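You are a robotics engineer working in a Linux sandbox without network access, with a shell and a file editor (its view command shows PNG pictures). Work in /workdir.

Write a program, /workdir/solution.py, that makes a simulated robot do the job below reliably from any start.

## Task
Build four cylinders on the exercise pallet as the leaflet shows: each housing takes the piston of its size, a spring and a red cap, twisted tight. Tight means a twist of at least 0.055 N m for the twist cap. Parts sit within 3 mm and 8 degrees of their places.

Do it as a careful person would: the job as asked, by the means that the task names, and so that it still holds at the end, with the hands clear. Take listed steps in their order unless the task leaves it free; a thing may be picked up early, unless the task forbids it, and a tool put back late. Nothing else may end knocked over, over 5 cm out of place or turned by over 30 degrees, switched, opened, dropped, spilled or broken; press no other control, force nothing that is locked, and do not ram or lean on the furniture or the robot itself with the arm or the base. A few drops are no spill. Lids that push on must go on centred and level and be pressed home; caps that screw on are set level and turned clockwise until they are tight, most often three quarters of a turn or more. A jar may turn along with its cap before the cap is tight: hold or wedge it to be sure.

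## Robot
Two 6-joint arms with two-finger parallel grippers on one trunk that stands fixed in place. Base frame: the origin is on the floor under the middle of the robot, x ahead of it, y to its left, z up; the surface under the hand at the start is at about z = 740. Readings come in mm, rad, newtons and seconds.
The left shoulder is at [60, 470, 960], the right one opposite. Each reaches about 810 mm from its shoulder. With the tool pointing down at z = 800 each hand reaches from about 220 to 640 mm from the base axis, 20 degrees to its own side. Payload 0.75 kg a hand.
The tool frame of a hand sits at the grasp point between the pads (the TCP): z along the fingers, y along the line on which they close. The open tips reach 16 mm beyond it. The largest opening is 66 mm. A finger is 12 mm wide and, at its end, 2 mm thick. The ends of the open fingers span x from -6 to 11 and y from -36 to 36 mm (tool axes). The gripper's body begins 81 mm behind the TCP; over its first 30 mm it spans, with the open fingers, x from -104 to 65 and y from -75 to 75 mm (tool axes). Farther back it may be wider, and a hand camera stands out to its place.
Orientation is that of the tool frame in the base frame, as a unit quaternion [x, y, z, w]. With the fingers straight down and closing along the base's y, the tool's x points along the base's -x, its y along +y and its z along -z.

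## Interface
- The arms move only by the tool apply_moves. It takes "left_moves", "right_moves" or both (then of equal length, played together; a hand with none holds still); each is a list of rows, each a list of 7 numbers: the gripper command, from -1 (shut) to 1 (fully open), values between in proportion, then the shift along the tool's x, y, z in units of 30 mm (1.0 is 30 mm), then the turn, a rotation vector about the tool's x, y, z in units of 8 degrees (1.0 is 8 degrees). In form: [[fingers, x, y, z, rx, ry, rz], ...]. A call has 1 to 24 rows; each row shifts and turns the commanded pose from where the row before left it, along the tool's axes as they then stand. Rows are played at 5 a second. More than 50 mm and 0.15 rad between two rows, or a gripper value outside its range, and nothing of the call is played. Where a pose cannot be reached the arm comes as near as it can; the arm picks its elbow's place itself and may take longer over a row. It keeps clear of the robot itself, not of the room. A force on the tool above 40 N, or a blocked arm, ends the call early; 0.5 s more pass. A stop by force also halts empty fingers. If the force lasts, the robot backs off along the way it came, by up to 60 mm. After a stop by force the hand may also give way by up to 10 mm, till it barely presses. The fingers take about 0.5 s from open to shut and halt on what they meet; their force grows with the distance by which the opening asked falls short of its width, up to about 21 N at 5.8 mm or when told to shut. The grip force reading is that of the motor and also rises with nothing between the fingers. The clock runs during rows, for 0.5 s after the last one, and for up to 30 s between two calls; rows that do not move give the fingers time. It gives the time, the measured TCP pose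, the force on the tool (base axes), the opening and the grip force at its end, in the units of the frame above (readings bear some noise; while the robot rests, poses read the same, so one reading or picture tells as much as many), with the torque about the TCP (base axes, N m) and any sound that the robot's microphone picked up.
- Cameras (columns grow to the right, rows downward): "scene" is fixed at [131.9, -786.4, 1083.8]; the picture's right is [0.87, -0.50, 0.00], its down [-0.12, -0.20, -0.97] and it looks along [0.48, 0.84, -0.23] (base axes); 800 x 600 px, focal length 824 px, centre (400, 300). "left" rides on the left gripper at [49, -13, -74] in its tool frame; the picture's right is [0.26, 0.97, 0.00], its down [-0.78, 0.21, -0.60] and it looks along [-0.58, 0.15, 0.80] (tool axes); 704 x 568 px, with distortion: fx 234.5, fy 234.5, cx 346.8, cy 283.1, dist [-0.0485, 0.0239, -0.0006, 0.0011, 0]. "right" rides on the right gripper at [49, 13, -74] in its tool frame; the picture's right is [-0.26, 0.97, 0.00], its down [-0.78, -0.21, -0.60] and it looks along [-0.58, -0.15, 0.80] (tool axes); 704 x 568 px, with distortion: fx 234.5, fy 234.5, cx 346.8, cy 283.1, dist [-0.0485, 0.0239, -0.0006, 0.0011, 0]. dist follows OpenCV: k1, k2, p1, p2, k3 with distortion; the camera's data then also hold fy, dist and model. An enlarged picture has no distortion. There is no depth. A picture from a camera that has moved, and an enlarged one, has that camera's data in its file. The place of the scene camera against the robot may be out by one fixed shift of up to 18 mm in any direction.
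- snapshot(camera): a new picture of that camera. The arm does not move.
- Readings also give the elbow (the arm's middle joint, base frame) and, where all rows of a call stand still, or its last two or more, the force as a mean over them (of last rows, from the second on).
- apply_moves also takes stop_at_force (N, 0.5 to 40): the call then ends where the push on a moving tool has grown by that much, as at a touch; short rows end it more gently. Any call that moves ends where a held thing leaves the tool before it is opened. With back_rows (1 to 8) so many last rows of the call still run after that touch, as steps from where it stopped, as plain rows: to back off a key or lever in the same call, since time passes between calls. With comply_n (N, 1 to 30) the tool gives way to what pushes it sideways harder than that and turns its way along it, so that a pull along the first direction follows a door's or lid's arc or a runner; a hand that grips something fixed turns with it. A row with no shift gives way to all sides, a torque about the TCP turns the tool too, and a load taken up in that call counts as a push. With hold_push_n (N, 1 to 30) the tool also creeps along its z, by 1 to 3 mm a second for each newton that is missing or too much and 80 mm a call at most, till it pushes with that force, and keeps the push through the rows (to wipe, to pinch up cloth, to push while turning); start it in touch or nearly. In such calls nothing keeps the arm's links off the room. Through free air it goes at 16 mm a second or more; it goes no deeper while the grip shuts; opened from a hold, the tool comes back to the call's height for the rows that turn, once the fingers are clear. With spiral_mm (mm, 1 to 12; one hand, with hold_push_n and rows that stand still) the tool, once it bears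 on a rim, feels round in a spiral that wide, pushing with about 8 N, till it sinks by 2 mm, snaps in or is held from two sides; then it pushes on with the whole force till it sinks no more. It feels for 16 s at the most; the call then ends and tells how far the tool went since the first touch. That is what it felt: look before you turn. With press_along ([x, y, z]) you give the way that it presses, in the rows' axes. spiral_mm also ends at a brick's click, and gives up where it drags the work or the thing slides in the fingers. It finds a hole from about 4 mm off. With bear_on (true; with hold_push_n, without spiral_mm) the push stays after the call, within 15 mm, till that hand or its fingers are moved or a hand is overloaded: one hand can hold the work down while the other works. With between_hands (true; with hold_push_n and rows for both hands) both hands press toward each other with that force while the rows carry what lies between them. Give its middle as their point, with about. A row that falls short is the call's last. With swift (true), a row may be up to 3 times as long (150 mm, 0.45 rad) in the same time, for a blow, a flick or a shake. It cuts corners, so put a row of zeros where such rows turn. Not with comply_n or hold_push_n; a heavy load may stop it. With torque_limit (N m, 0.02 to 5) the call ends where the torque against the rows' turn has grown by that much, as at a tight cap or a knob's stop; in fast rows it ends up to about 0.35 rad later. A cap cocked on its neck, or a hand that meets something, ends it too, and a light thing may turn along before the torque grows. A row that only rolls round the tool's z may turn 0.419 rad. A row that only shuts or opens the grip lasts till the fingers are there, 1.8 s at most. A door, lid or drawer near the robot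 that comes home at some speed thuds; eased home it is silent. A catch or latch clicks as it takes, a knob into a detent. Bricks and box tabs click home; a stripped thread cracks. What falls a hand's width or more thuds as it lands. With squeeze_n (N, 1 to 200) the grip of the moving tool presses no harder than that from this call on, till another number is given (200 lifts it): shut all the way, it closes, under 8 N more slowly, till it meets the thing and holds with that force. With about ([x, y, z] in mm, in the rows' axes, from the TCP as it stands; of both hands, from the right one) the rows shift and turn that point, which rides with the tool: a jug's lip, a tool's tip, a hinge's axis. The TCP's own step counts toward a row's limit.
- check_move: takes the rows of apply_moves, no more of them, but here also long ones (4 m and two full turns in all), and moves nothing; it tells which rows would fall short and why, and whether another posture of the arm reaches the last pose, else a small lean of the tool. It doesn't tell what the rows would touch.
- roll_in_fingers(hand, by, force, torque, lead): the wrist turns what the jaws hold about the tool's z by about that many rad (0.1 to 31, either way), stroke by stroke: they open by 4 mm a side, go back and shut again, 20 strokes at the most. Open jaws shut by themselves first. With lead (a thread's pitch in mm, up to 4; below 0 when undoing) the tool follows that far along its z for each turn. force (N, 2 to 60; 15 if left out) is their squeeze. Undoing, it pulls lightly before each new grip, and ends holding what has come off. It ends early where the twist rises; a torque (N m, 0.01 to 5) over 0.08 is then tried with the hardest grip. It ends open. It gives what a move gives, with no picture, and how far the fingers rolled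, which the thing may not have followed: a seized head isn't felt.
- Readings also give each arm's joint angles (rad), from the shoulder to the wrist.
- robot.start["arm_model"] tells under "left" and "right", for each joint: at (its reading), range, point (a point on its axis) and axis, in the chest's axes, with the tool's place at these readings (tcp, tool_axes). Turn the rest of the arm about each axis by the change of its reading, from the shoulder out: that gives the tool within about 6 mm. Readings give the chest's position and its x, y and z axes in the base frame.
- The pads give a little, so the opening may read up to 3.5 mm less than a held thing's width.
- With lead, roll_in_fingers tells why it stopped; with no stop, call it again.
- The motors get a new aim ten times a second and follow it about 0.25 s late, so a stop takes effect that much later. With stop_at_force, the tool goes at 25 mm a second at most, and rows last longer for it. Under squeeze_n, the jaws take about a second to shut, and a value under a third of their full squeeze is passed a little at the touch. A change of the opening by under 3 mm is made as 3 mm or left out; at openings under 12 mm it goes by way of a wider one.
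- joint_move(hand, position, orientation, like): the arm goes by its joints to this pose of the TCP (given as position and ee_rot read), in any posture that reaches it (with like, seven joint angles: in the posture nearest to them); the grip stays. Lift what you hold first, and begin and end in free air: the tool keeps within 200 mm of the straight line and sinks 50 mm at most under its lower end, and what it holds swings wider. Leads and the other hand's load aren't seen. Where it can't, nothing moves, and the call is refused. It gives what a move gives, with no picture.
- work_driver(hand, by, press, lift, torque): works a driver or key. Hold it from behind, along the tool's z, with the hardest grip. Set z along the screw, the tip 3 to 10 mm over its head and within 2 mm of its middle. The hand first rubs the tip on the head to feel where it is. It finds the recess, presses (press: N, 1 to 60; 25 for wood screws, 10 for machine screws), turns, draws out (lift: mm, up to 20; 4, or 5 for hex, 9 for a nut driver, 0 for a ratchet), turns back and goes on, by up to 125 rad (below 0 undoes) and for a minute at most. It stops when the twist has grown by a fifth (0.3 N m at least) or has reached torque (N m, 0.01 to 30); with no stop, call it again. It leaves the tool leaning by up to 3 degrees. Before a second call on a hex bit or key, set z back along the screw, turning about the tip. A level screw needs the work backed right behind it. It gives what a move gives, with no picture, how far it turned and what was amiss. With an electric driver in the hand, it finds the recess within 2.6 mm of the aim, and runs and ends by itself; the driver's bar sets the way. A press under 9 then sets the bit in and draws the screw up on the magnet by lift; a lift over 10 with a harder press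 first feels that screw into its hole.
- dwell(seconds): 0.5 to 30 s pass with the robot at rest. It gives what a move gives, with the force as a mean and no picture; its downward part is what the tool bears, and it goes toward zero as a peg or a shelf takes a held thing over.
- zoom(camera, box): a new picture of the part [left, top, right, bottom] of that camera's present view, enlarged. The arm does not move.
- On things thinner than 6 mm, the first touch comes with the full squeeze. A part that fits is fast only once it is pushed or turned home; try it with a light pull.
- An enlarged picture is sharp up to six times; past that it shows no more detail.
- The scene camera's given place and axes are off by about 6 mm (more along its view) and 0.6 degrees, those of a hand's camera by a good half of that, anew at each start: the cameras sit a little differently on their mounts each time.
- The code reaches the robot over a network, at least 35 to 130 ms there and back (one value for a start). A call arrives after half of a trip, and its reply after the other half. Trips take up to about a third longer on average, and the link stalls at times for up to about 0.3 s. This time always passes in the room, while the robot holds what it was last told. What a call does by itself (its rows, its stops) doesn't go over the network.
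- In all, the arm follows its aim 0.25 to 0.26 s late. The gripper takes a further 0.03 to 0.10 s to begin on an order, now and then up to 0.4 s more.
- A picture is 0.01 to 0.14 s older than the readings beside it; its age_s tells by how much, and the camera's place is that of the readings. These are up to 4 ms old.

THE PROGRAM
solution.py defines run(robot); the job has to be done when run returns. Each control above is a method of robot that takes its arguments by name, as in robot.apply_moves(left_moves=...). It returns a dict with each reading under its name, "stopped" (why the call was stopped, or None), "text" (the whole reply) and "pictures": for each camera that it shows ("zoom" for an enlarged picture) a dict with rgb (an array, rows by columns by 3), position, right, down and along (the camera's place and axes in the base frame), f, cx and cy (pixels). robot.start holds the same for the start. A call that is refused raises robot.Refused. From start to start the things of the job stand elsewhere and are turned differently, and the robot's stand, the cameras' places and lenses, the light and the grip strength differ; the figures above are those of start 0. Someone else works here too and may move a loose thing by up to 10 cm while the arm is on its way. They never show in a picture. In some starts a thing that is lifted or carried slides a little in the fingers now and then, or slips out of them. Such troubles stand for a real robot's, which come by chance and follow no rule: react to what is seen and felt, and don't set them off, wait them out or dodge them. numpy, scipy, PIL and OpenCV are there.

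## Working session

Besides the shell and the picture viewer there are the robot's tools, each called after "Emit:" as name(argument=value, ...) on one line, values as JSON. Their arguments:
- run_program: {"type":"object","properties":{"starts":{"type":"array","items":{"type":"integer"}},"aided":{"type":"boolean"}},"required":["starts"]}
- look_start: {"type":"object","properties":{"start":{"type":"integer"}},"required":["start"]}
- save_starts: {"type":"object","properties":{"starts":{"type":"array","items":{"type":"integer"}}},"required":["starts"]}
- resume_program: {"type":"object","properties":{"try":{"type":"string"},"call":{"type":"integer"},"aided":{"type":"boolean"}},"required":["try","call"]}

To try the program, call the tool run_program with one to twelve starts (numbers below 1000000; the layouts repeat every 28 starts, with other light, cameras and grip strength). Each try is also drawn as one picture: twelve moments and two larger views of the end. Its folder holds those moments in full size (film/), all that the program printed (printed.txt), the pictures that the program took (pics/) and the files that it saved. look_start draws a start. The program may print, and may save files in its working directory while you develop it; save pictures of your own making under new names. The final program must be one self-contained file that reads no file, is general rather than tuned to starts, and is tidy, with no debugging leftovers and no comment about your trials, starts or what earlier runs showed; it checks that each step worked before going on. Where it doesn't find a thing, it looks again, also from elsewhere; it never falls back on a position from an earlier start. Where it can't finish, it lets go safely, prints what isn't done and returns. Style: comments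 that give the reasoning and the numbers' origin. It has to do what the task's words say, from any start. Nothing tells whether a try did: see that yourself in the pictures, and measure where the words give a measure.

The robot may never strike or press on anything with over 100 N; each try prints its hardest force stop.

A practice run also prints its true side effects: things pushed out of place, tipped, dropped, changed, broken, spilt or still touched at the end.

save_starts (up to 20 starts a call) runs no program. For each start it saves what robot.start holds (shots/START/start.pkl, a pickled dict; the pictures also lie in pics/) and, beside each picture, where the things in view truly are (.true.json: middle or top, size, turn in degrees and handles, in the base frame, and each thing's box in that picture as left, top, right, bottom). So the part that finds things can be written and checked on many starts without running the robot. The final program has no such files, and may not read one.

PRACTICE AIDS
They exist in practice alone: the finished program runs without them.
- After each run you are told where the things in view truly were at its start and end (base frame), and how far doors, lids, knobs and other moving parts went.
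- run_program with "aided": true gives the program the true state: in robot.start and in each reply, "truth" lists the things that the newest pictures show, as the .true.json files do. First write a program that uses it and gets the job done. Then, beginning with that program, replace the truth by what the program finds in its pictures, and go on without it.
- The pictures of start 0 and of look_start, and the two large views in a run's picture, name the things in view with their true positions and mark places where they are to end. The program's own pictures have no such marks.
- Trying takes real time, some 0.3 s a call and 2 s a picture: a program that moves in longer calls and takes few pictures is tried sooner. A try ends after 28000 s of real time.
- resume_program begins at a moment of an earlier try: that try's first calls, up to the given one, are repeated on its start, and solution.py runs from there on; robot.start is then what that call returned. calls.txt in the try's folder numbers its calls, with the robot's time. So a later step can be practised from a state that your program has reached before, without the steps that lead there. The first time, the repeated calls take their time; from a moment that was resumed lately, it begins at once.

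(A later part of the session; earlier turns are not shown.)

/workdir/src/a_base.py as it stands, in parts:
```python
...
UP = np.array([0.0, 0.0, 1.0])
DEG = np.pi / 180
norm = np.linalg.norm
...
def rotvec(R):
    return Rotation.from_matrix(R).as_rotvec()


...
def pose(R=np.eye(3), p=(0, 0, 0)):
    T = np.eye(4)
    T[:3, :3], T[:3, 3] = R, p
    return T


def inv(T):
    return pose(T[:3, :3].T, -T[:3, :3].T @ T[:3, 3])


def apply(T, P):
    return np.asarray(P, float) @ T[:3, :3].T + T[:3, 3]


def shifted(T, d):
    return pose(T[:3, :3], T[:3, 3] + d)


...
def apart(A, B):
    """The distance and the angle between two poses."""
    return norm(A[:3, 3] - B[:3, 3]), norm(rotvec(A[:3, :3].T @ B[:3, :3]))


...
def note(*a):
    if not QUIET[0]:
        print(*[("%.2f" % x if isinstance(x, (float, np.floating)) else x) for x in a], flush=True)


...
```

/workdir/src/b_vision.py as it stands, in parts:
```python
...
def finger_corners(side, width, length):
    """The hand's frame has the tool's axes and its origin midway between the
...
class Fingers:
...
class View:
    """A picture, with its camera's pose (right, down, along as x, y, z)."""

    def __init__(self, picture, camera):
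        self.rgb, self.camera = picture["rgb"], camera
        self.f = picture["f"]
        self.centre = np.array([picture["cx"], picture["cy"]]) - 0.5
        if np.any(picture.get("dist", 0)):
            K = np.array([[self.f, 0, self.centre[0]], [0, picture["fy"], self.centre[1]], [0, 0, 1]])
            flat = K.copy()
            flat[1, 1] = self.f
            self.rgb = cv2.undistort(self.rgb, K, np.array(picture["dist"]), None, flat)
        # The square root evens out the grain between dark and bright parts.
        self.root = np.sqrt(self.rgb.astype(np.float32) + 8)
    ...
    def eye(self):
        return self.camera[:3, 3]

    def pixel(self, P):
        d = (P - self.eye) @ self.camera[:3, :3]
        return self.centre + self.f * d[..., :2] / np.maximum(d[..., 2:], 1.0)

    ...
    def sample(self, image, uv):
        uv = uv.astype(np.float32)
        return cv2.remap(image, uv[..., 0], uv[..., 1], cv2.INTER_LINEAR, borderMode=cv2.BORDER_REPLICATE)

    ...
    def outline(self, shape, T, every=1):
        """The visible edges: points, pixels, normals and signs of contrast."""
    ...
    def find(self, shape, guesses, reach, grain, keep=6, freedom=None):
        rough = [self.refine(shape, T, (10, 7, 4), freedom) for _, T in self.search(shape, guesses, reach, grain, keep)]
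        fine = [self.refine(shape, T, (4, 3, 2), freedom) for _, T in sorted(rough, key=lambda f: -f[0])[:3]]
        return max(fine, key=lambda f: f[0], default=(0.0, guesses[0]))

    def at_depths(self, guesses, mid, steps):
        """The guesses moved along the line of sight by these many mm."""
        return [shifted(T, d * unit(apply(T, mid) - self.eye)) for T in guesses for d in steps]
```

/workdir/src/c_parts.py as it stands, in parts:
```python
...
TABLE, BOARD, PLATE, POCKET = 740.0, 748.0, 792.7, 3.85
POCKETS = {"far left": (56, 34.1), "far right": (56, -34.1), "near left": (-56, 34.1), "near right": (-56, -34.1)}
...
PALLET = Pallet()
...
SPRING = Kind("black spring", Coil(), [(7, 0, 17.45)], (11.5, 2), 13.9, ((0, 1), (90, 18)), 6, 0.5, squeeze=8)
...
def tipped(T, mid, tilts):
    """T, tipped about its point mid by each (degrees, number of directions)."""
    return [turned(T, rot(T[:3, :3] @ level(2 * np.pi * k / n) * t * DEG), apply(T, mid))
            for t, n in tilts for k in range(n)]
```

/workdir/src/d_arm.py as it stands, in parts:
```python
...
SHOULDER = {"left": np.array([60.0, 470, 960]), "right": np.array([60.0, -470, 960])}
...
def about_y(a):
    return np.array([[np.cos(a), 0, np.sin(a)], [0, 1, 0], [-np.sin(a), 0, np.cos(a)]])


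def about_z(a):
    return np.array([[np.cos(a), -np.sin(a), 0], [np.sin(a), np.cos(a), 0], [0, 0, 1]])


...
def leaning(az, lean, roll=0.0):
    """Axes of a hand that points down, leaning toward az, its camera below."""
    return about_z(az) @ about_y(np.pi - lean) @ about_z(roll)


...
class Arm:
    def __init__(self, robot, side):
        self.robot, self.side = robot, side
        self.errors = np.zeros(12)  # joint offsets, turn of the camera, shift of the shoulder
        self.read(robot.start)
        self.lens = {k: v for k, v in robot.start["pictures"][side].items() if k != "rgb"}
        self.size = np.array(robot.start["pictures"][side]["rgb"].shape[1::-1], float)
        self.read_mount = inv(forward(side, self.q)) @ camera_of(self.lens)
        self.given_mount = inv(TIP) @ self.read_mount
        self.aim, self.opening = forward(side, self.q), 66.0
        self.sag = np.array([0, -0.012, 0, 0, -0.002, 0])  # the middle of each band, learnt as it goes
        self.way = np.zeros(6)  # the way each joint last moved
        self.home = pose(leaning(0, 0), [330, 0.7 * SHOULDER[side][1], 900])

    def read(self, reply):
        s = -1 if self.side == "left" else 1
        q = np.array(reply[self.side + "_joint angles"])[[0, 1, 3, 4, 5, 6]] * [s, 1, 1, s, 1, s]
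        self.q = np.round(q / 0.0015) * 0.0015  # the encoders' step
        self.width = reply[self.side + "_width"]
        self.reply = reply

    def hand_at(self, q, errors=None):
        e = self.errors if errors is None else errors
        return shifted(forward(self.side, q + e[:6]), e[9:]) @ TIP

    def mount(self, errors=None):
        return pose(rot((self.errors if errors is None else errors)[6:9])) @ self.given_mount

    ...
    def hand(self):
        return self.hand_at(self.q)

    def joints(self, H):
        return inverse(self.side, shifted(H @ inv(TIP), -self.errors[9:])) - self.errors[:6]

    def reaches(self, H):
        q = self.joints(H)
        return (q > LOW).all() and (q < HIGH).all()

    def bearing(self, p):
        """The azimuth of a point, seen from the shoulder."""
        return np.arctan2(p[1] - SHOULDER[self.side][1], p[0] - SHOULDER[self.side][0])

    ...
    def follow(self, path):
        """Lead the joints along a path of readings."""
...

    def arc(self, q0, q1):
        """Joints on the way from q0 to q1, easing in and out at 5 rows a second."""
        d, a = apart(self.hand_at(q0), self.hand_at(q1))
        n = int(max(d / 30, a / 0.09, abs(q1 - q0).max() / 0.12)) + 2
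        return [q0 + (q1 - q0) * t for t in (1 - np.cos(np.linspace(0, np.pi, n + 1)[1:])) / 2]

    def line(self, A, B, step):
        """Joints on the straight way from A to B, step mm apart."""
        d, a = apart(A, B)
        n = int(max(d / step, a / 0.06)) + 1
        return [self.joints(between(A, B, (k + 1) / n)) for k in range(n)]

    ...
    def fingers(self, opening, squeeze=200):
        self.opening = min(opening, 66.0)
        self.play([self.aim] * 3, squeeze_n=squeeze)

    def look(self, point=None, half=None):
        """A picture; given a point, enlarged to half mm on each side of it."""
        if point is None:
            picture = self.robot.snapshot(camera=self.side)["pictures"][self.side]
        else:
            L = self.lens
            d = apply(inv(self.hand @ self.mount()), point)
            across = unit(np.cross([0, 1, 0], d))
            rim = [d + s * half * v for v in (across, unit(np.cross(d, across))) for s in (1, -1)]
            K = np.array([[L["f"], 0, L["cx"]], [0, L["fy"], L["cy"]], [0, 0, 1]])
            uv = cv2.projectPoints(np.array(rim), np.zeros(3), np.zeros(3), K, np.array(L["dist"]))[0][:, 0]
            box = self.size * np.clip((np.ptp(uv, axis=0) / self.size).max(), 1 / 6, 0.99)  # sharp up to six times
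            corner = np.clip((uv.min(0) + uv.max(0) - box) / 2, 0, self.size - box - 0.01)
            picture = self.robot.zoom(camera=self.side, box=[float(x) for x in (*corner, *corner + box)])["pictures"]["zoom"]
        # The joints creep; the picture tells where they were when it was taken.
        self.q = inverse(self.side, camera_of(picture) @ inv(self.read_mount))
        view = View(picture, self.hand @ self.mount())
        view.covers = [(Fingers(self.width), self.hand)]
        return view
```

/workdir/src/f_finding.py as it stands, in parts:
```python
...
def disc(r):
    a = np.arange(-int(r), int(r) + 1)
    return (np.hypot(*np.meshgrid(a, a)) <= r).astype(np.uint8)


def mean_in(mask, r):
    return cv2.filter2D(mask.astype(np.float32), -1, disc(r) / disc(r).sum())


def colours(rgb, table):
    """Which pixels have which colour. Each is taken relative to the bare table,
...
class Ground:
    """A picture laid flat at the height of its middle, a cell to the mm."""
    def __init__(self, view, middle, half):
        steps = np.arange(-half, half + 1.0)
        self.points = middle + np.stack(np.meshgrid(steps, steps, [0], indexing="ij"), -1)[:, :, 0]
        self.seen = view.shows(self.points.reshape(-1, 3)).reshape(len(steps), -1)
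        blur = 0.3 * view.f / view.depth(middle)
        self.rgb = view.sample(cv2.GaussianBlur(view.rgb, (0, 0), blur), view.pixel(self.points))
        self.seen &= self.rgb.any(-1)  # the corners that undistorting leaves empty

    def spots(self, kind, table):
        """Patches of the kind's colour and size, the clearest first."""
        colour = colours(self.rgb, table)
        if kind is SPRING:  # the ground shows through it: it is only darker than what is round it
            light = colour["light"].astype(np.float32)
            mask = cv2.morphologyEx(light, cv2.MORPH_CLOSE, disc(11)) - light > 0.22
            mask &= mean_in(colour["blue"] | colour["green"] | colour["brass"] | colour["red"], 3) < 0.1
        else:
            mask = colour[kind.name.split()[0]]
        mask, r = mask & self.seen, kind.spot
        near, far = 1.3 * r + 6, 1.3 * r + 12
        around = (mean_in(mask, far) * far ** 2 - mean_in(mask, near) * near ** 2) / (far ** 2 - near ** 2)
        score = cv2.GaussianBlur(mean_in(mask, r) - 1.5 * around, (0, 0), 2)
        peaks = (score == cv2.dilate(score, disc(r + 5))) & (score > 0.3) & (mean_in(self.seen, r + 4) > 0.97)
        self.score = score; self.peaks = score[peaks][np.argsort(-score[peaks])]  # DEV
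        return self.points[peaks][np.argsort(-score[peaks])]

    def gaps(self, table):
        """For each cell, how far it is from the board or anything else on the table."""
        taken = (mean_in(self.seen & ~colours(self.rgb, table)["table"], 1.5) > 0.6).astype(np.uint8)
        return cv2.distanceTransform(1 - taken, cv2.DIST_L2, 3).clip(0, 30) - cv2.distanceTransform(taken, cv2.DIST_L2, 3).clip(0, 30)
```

View /workdir/v/o.png

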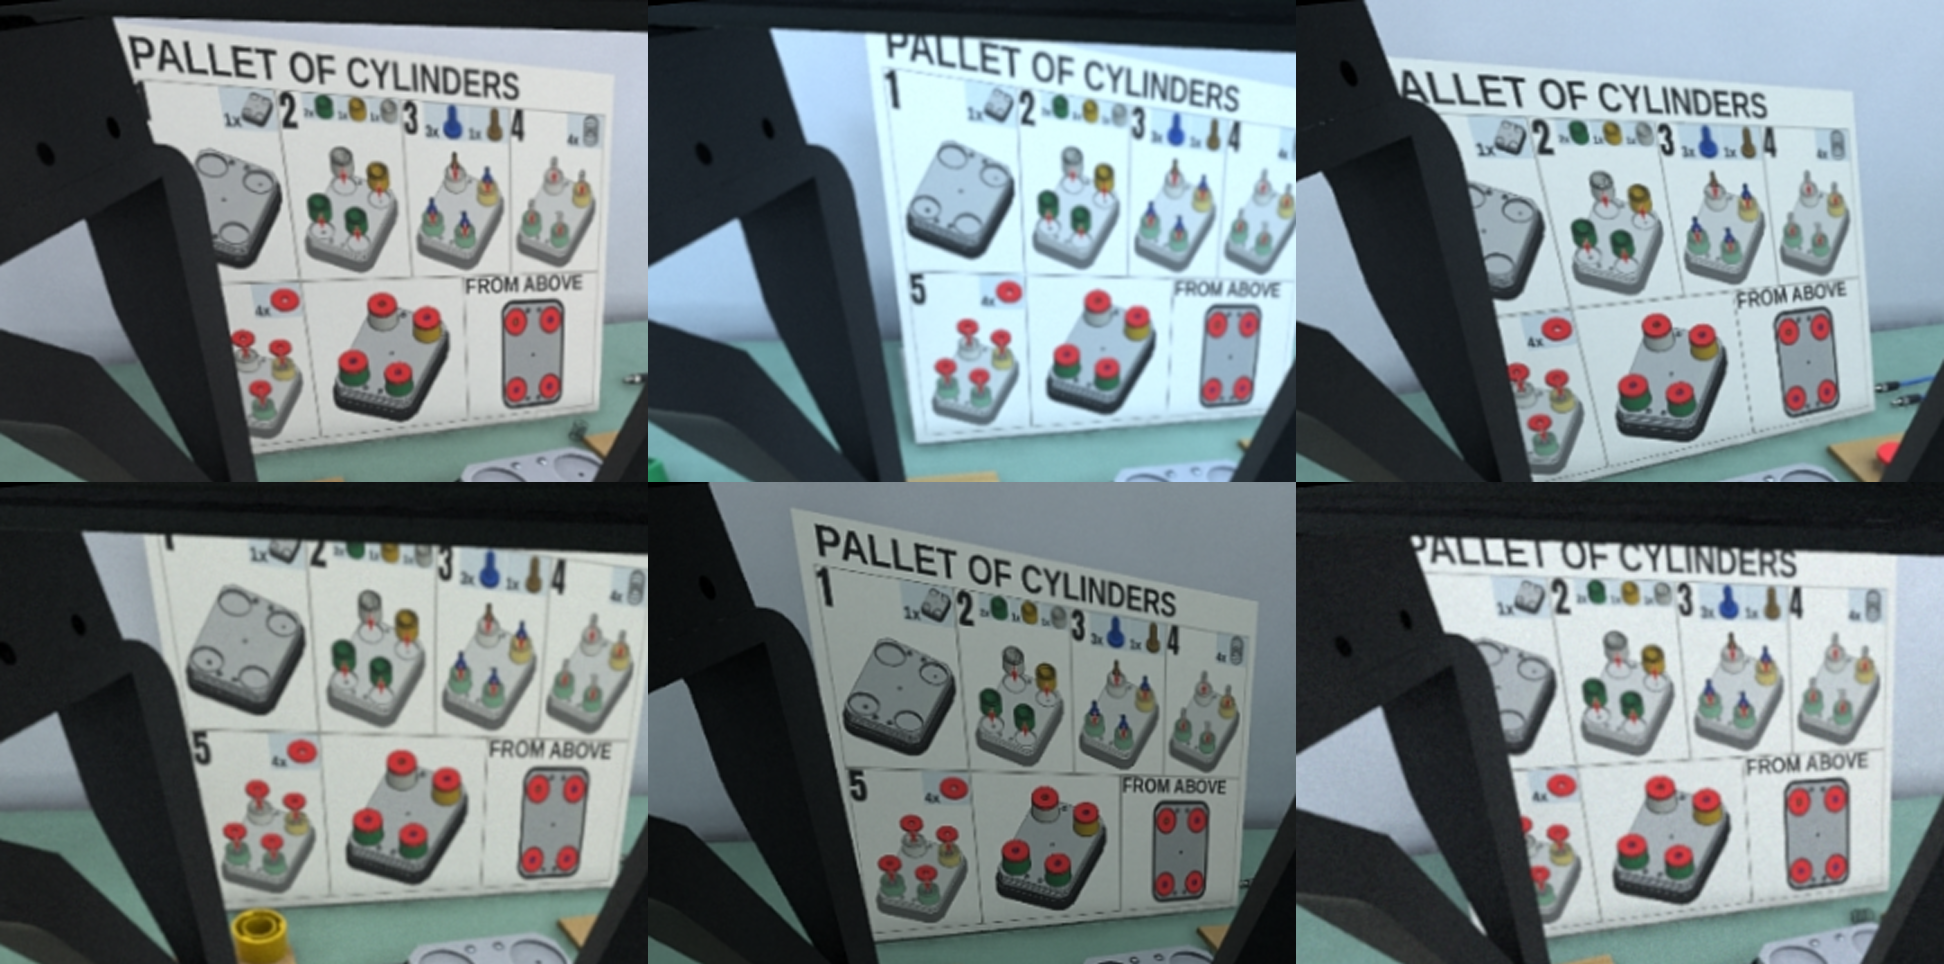

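```bash
cd /workdir && cat > src/e_room.py <<'E'
from d_arm import *  # DEV
# ---------------------------------------------------------------- keeping clear

# The pallet in its holder, as three boxes: half length, half width and top.
HOLDER = ((105, 82, 753), (100, 75, 775), (84, 58, PLATE))


def hand_points(width):
    """Points on the hand's skin. Past the fingers, the sizes are those given
    for the gripper's body and seen in the scene camera's pictures."""
    P = []
    for side, d in itertools.product((1, -1), (0, 3, 6, 10, 15, 21, 28, 36, 46, 60)):
        C = np.array(finger_corners(side, width, d)[4:])
        P += [*C, *(C[:2] + C[2:]) / 2]
    for xs, half, zs in (((33, 62.5), 29, (-76, -104)),  # the camera
                         ((-30, 25), 75, (-97, -127)),  # the rails
                         ((-106.5, -70), 25, (-122, -165)),  # the bracket across from the camera
                         ((-35, 35), 35, (-170, -250))):  # the wrist
        P += itertools.product(xs, np.linspace(-half, half, 7), zs)
    return np.array(P, float)


def outside(flat, height):
    """The distance from a prism, given those from its wall and from its ends."""
    return np.hypot(np.maximum(flat, 0), np.maximum(height, 0)) + np.minimum(np.maximum(flat, height), 0)


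class Part:
    def __init__(self, kind, T):
        self.kind, self.pose = kind, T
        self.gaps = np.full((1, 1), 30.0)  # mm by mm round it: the distance from the board and the hoses
        self.failures = 0

    @property
    def middle(self):
        return apply(self.pose, self.kind.middle)

    @property
    def lowest(self):
        return apply(self.pose, self.kind.skin)[:, 2].min()

    def distance(self, P):
        Q = apply(inv(self.pose), P)
        r = np.hypot(Q[:, 0], Q[:, 1])
        return np.min([outside(r - R, np.maximum(z0 - Q[:, 2], Q[:, 2] - z1)) for R, z0, z1 in self.kind.hull])

    def headroom(self, P):
        """The least distance of these points from the low things round it.
        Off its map there may be a plug, 10 mm high, anywhere."""
        cell = np.round(P[:, :2] - self.middle[:2]).astype(int) + len(self.gaps) // 2
        mapped = ((cell >= 0) & (cell < len(self.gaps))).all(1)
        flat = np.where(mapped, self.gaps[tuple(np.where(mapped, cell.T, 0))], -30)
        return outside(flat, P[:, 2] - np.where(mapped, BOARD, TABLE + 10)).min()


class Room:
    """What the hands must keep clear of."""

    def __init__(self):
        self.pallet = None
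        self.loose = []
        self.built = {pocket: [] for pocket in POCKETS}

    @property
    def parts(self):
        return sum(self.built.values(), self.loose)

    def floor(self, pocket):
        return apply(self.pallet, [*POCKETS[pocket], -POCKET])

    def fixtures(self, P):
        """The distance of each point from the holder and the leaflet."""
        Q = apply(inv(self.pallet), P)
        gaps = [outside((abs(Q[:, :2]) - [length, width]).max(1), P[:, 2] - top) for length, width, top in HOLDER]
        # The leaflet stands 190 mm or more behind the pallet's middle and leans back by 30 degrees.
        front = (190 - Q[:, 0]) * np.cos(30 * DEG) + (P[:, 2] - TABLE) * np.sin(30 * DEG)
        return np.min(gaps + [outside(abs(Q[:, 1]) - 200, -(-front))], 0)

    def clearance(self, P, spare=()):
        """The least distance of these points from all but the spared parts."""
        gaps = [P[:, 2].min() - TABLE, self.fixtures(P).min()]
        gaps += [part.distance(P) for part in self.parts
                 if part not in spare and norm(P - part.middle, axis=1).min() < 50]
        return min(gaps)

    def covers(self, spare=()):
        """The parts that may hide others in a picture."""
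        return [(part.kind.shape, part.pose) for part in self.parts if part not in spare]
E
sed -i 's/-(-front))/front)/' src/e_room.py
python3 - <<'E'
s=open('/workdir/src/f_finding.py').read()
s=s.replace('''    def spots(self, kind, table):
        """Patches of the kind's colour and size, the clearest first."""''','''    def spots(self, kind, table):
        """Patches of the kind's colour and size as (score, point), the clearest first."""''')
s=s.replace('''        score = cv2.GaussianBlur(mean_in(mask, r) - 1.5 * around, (0, 0), 2)
        peaks = (score == cv2.dilate(score, disc(r + 5))) & (score > 0.3) & (mean_in(self.seen, r + 4) > 0.97)
        self.score = score; self.peaks = score[peaks][np.argsort(-score[peaks])]  # DEV
        return self.points[peaks][np.argsort(-score[peaks])]
''','''        score = cv2.GaussianBlur(mean_in(mask, r) - around, (0, 0), 2)
        peaks = (score == cv2.dilate(score, disc(r + 5))) & (score > 0.3) & (mean_in(self.seen, r + 4) > 0.97)
        return sorted(zip(score[peaks], self.points[peaks]), key=lambda spot: -spot[0])
''')
s+='''

def sight(view, kind, T, reach, tilts, depth):
    """Fit a part within reach mm of pose T, and depth mm nearer or farther."""
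    guesses = tipped(T, kind.middle, tilts)
    if kind is SPRING:
        guesses = [G @ pose(about_z(k * np.pi / 3)) for G in guesses for k in range(6)]
    score, T = view.find(kind.shape, view.at_depths(guesses, kind.middle, (-depth, 0, depth)), reach, kind.grain)
    return score * tinted(view, kind, T), T


def tinted(view, kind, T):
    """Whether the picture has the kind's colour where the part would be."""
    P = view.outline(kind.shape, T)[0]
    if kind is SPRING or not len(P):
        return True
    inside = view.pixel(P + 0.15 * (apply(T, kind.middle) - P))
    return colours(view.sample(view.rgb, inside[None]), view.table)[kind.name.split()[0]].mean() > 0.3
'''
s=s.replace("def spots(self, kind, table):","def spots(self, kind):").replace("def gaps(self, table):","def gaps(self):")
s=s.replace("        colour = colours(self.rgb, table)\n","        colour = self.colour\n").replace('colours(self.rgb, table)["table"]','self.colour["table"]')
s=s.replace('''# the corners that undistorting leaves empty
''','''# the corners that undistorting leaves empty
        self.colour = colours(self.rgb, view.table)
''')
open('/workdir/src/f_finding.py','w').write(s)

s=open('/workdir/src/b_vision.py').read()
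s=s.replace('''    """A picture, with its camera's pose (right, down, along as x, y, z)."""

    def __init__(self, picture, camera):
        self.rgb, self.camera = picture["rgb"], camera
''','''    """A picture, with its camera's pose (right, down, along as x, y, z) and the
    colour that this camera gives the table."""

    def __init__(self, picture, camera, table):
        self.rgb, self.camera, self.table = picture["rgb"], camera, table
''')
open('/workdir/src/b_vision.py','w').write(s)

s=open('/workdir/src/d_arm.py').read()
s=s.replace("view = View(picture, self.hand @ self.mount())","view = View(picture, self.hand @ self.mount(), self.table)")
s=s.replace('''        self.home = pose(leaning(0, 0), [330, 0.7 * SHOULDER[side][1], 900])
''','''        self.home = pose(leaning(0, 0), [330, 0.7 * SHOULDER[side][1], 900])
        self.table = np.full(3, 128.0)  # the table's colour in its camera
        self.held = None  # the part in the fingers, its pose in the hand's frame
''')
i=s.index('    def arc('); j=s.index('    def line(')
s=s[:i]+'''    def arc(self, q, lift=0.0):
        """Joints on the way to q, easing in and out at 5 rows a second. The
        shoulder rises by lift (rad) first, and comes down last."""
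        d, a = apart(self.hand, self.hand_at(q))
        n = int(max(d / 30, a / 0.09, abs(q - self.q).max() / 0.12) + 25 * lift) + 2
        t = np.linspace(0, 1, n + 1)[1:, None]
        along = (1 - np.cos(np.pi * t)) / 2
        if lift:
            along = (1 - np.cos(np.pi * np.clip(1.25 * t - 0.125, 0, 1))) / 2
        return list(self.q + (q - self.q) * along - lift * np.sin(np.pi * t) * np.eye(6)[1])

'''+s[j:]
open('/workdir/src/d_arm.py','w').write(s)
E
cat > src/g_calibration.py <<'E'
from f_finding import *  # DEV
# ---------------------------------------------------------------- calibration
# The readings are degrees away from the truth. The errors behave like fixed
# offsets of the joints, so a few looks at the pallet find them for this start.


class Unfinished(Exception):
    """The job cannot go on."""


def viewpoint(arm, p):
    """A pose from which the camera looks down on p from 240 mm, clear of the fingers."""
    for lean in range(10, 50, 5):
        R = leaning(arm.bearing(p), lean * DEG)
        H = pose(R, p - R @ (arm.mount()[:3, 3] + 240 * about_y(-7 * DEG)[:, 2]))
        if arm.reaches(H):
            return H
    return None


def sweep(arm, H):
    arm.follow(arm.arc(arm.joints(H)))


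def see_own_fingers(arm):
    """Find where the camera sits against the fingertips."""
    offsets = []
    for opening in (20, 40, 30, 50):
        arm.fingers(opening)
        view = arm.look(arm.hand[:3, 3], 52)
        view.covers = []
        guesses = view.at_depths([arm.hand], np.zeros(3), np.arange(-12, 13, 2))
        score, T = view.find(Fingers(arm.width), guesses, 15, 0.4)
        note("fingers", arm.side, score, (inv(arm.hand) @ T)[:3, 3])  # DEV
        if score > 0.5:
            offsets.append((inv(arm.hand) @ T)[:3, 3])
        if len(offsets) == 2:
            arm.given_mount = shifted(arm.given_mount, -np.mean(offsets, 0))
            return arm.fingers(66)
    raise Unfinished(f"the {arm.side} camera does not show its fingers")


def see_table(arm):
    """Take the colour of the bare table under the hand."""
    ground = Ground(arm.look(), np.array([*arm.hand[:2, 3], TABLE]), 60)
    arm.table = np.median(ground.rgb[ground.seen], 0)


def seek_pallet(view, T, reach):
    """Fit the pallet near T, allowing for an arm that is not yet calibrated."""
    guesses = [G for turn in range(-9, 10, 3) for dz in (-10, 0, 10)
               for G in tipped(shifted(T @ pose(about_z(turn * DEG)), UP * dz), np.zeros(3), ((0, 1), (4, 3)))]
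    return view.find(PALLET, guesses, reach, 1.5, keep=8)


def find_pallet(arm):
    """Look over the table in front of the trunk, from the middle outward."""
    for x, y in itertools.product((520, 420, 620), (40, 150, -70)):
        H = viewpoint(arm, np.array([x, y, TABLE]))
        if H is not None:
            sweep(arm, H)
            score, T = seek_pallet(arm.look([x, y, PLATE], 150), pose(p=(x, y, PLATE)), 80)
            note("pallet", score, T[:3, 3])  # DEV
            if score > 0.55:
                return pose(about_z(np.arctan2(T[1, 0], T[0, 0])), [*T[:2, 3], PLATE])
    raise Unfinished("the pallet was not found")


def adjust(arms, sightings, pallet):
    """Choose both arms' errors and the pallet's place so that all sightings
    (arm, joints, pallet in the camera's frame) agree. Gives the pallet's pose."""
    spread = np.r_[[3 * DEG] * 3, [6 * DEG] * 3, [DEG] * 3, [3.0] * 3]  # of the errors, weighed against 1 mm

    def pallet_at(x):
        return pose(about_z(x[26]), [x[24], x[25], PLATE])

    def misses(x):
        out = [x[:12] / spread, x[12:24] / spread]
        for arm, q, seen in sightings:
            errors = x[12 * arms.index(arm):][:12]
            H = arm.hand_at(q, errors)
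            off = pallet_at(x) @ inv(H @ arm.mount(errors) @ seen)
            out += [apply(off, H[:3, 3]) - H[:3, 3], 2.5 * rotvec(off[:3, :3]) / DEG]
        return np.concatenate(out)

    start = np.r_[arms[0].errors, arms[1].errors, pallet[:2, 3], np.arctan2(pallet[1, 0], pallet[0, 0])]
    fit = least_squares(misses, start, loss="soft_l1", x_scale="jac")
    arms[0].errors, arms[1].errors = fit.x[:12], fit.x[12:24]
    adjust.rms = np.sqrt(np.mean(fit.fun[24:] ** 2))  # DEV
    return pallet_at(fit.x)


def calibrate(arms):
    """Gives the pallet's pose, and leaves both arms at home."""
    for arm in arms[::-1]:
        sweep(arm, arm.home)
        see_table(arm)
        see_own_fingers(arm)
    pallet, sightings = find_pallet(arms[0]), []
    for arm in arms:
        count = 0
        # Turn, lean and roll in degrees, and height: each works other joints.
        for turn, lean, roll, height in ((0, 25, 0, 90), (30, 42, 0, 60), (-30, 42, 0, 60), (0, 25, 35, 70),
                                         (0, 25, -35, 70), (15, 35, 15, 80), (-15, 35, -15, 80)):
            R = leaning(arm.bearing(pallet[:3, 3]) + turn * DEG, lean * DEG, roll * DEG)
            H = pose(R, pallet[:3, 3] - R @ [15, 0, height / np.cos(lean * DEG)])
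            if count < 5 and arm.reaches(H):
                sweep(arm, H)
                view = arm.look(pallet[:3, 3], 100)
                score, T = seek_pallet(view, pallet, 55) if count < 2 else view.find(PALLET, [pallet], 15, 1.0)
                note("pallet", arm.side, score, T[:3, 3])  # DEV
                if score > 0.55:
                    sightings.append((arm, arm.q, inv(view.camera) @ T))
                    pallet, count = adjust(arms, sightings, pallet), count + 1
        sweep(arm, arm.home)
        if count < 3:
            raise Unfinished(f"the {arm.side} camera did not make out the pallet")
    note("calibrated", adjust.rms, pallet[:3, 3], np.arctan2(pallet[1, 0], pallet[0, 0]) / DEG)  # DEV
    return pallet
E
```

```text
(no output)
```

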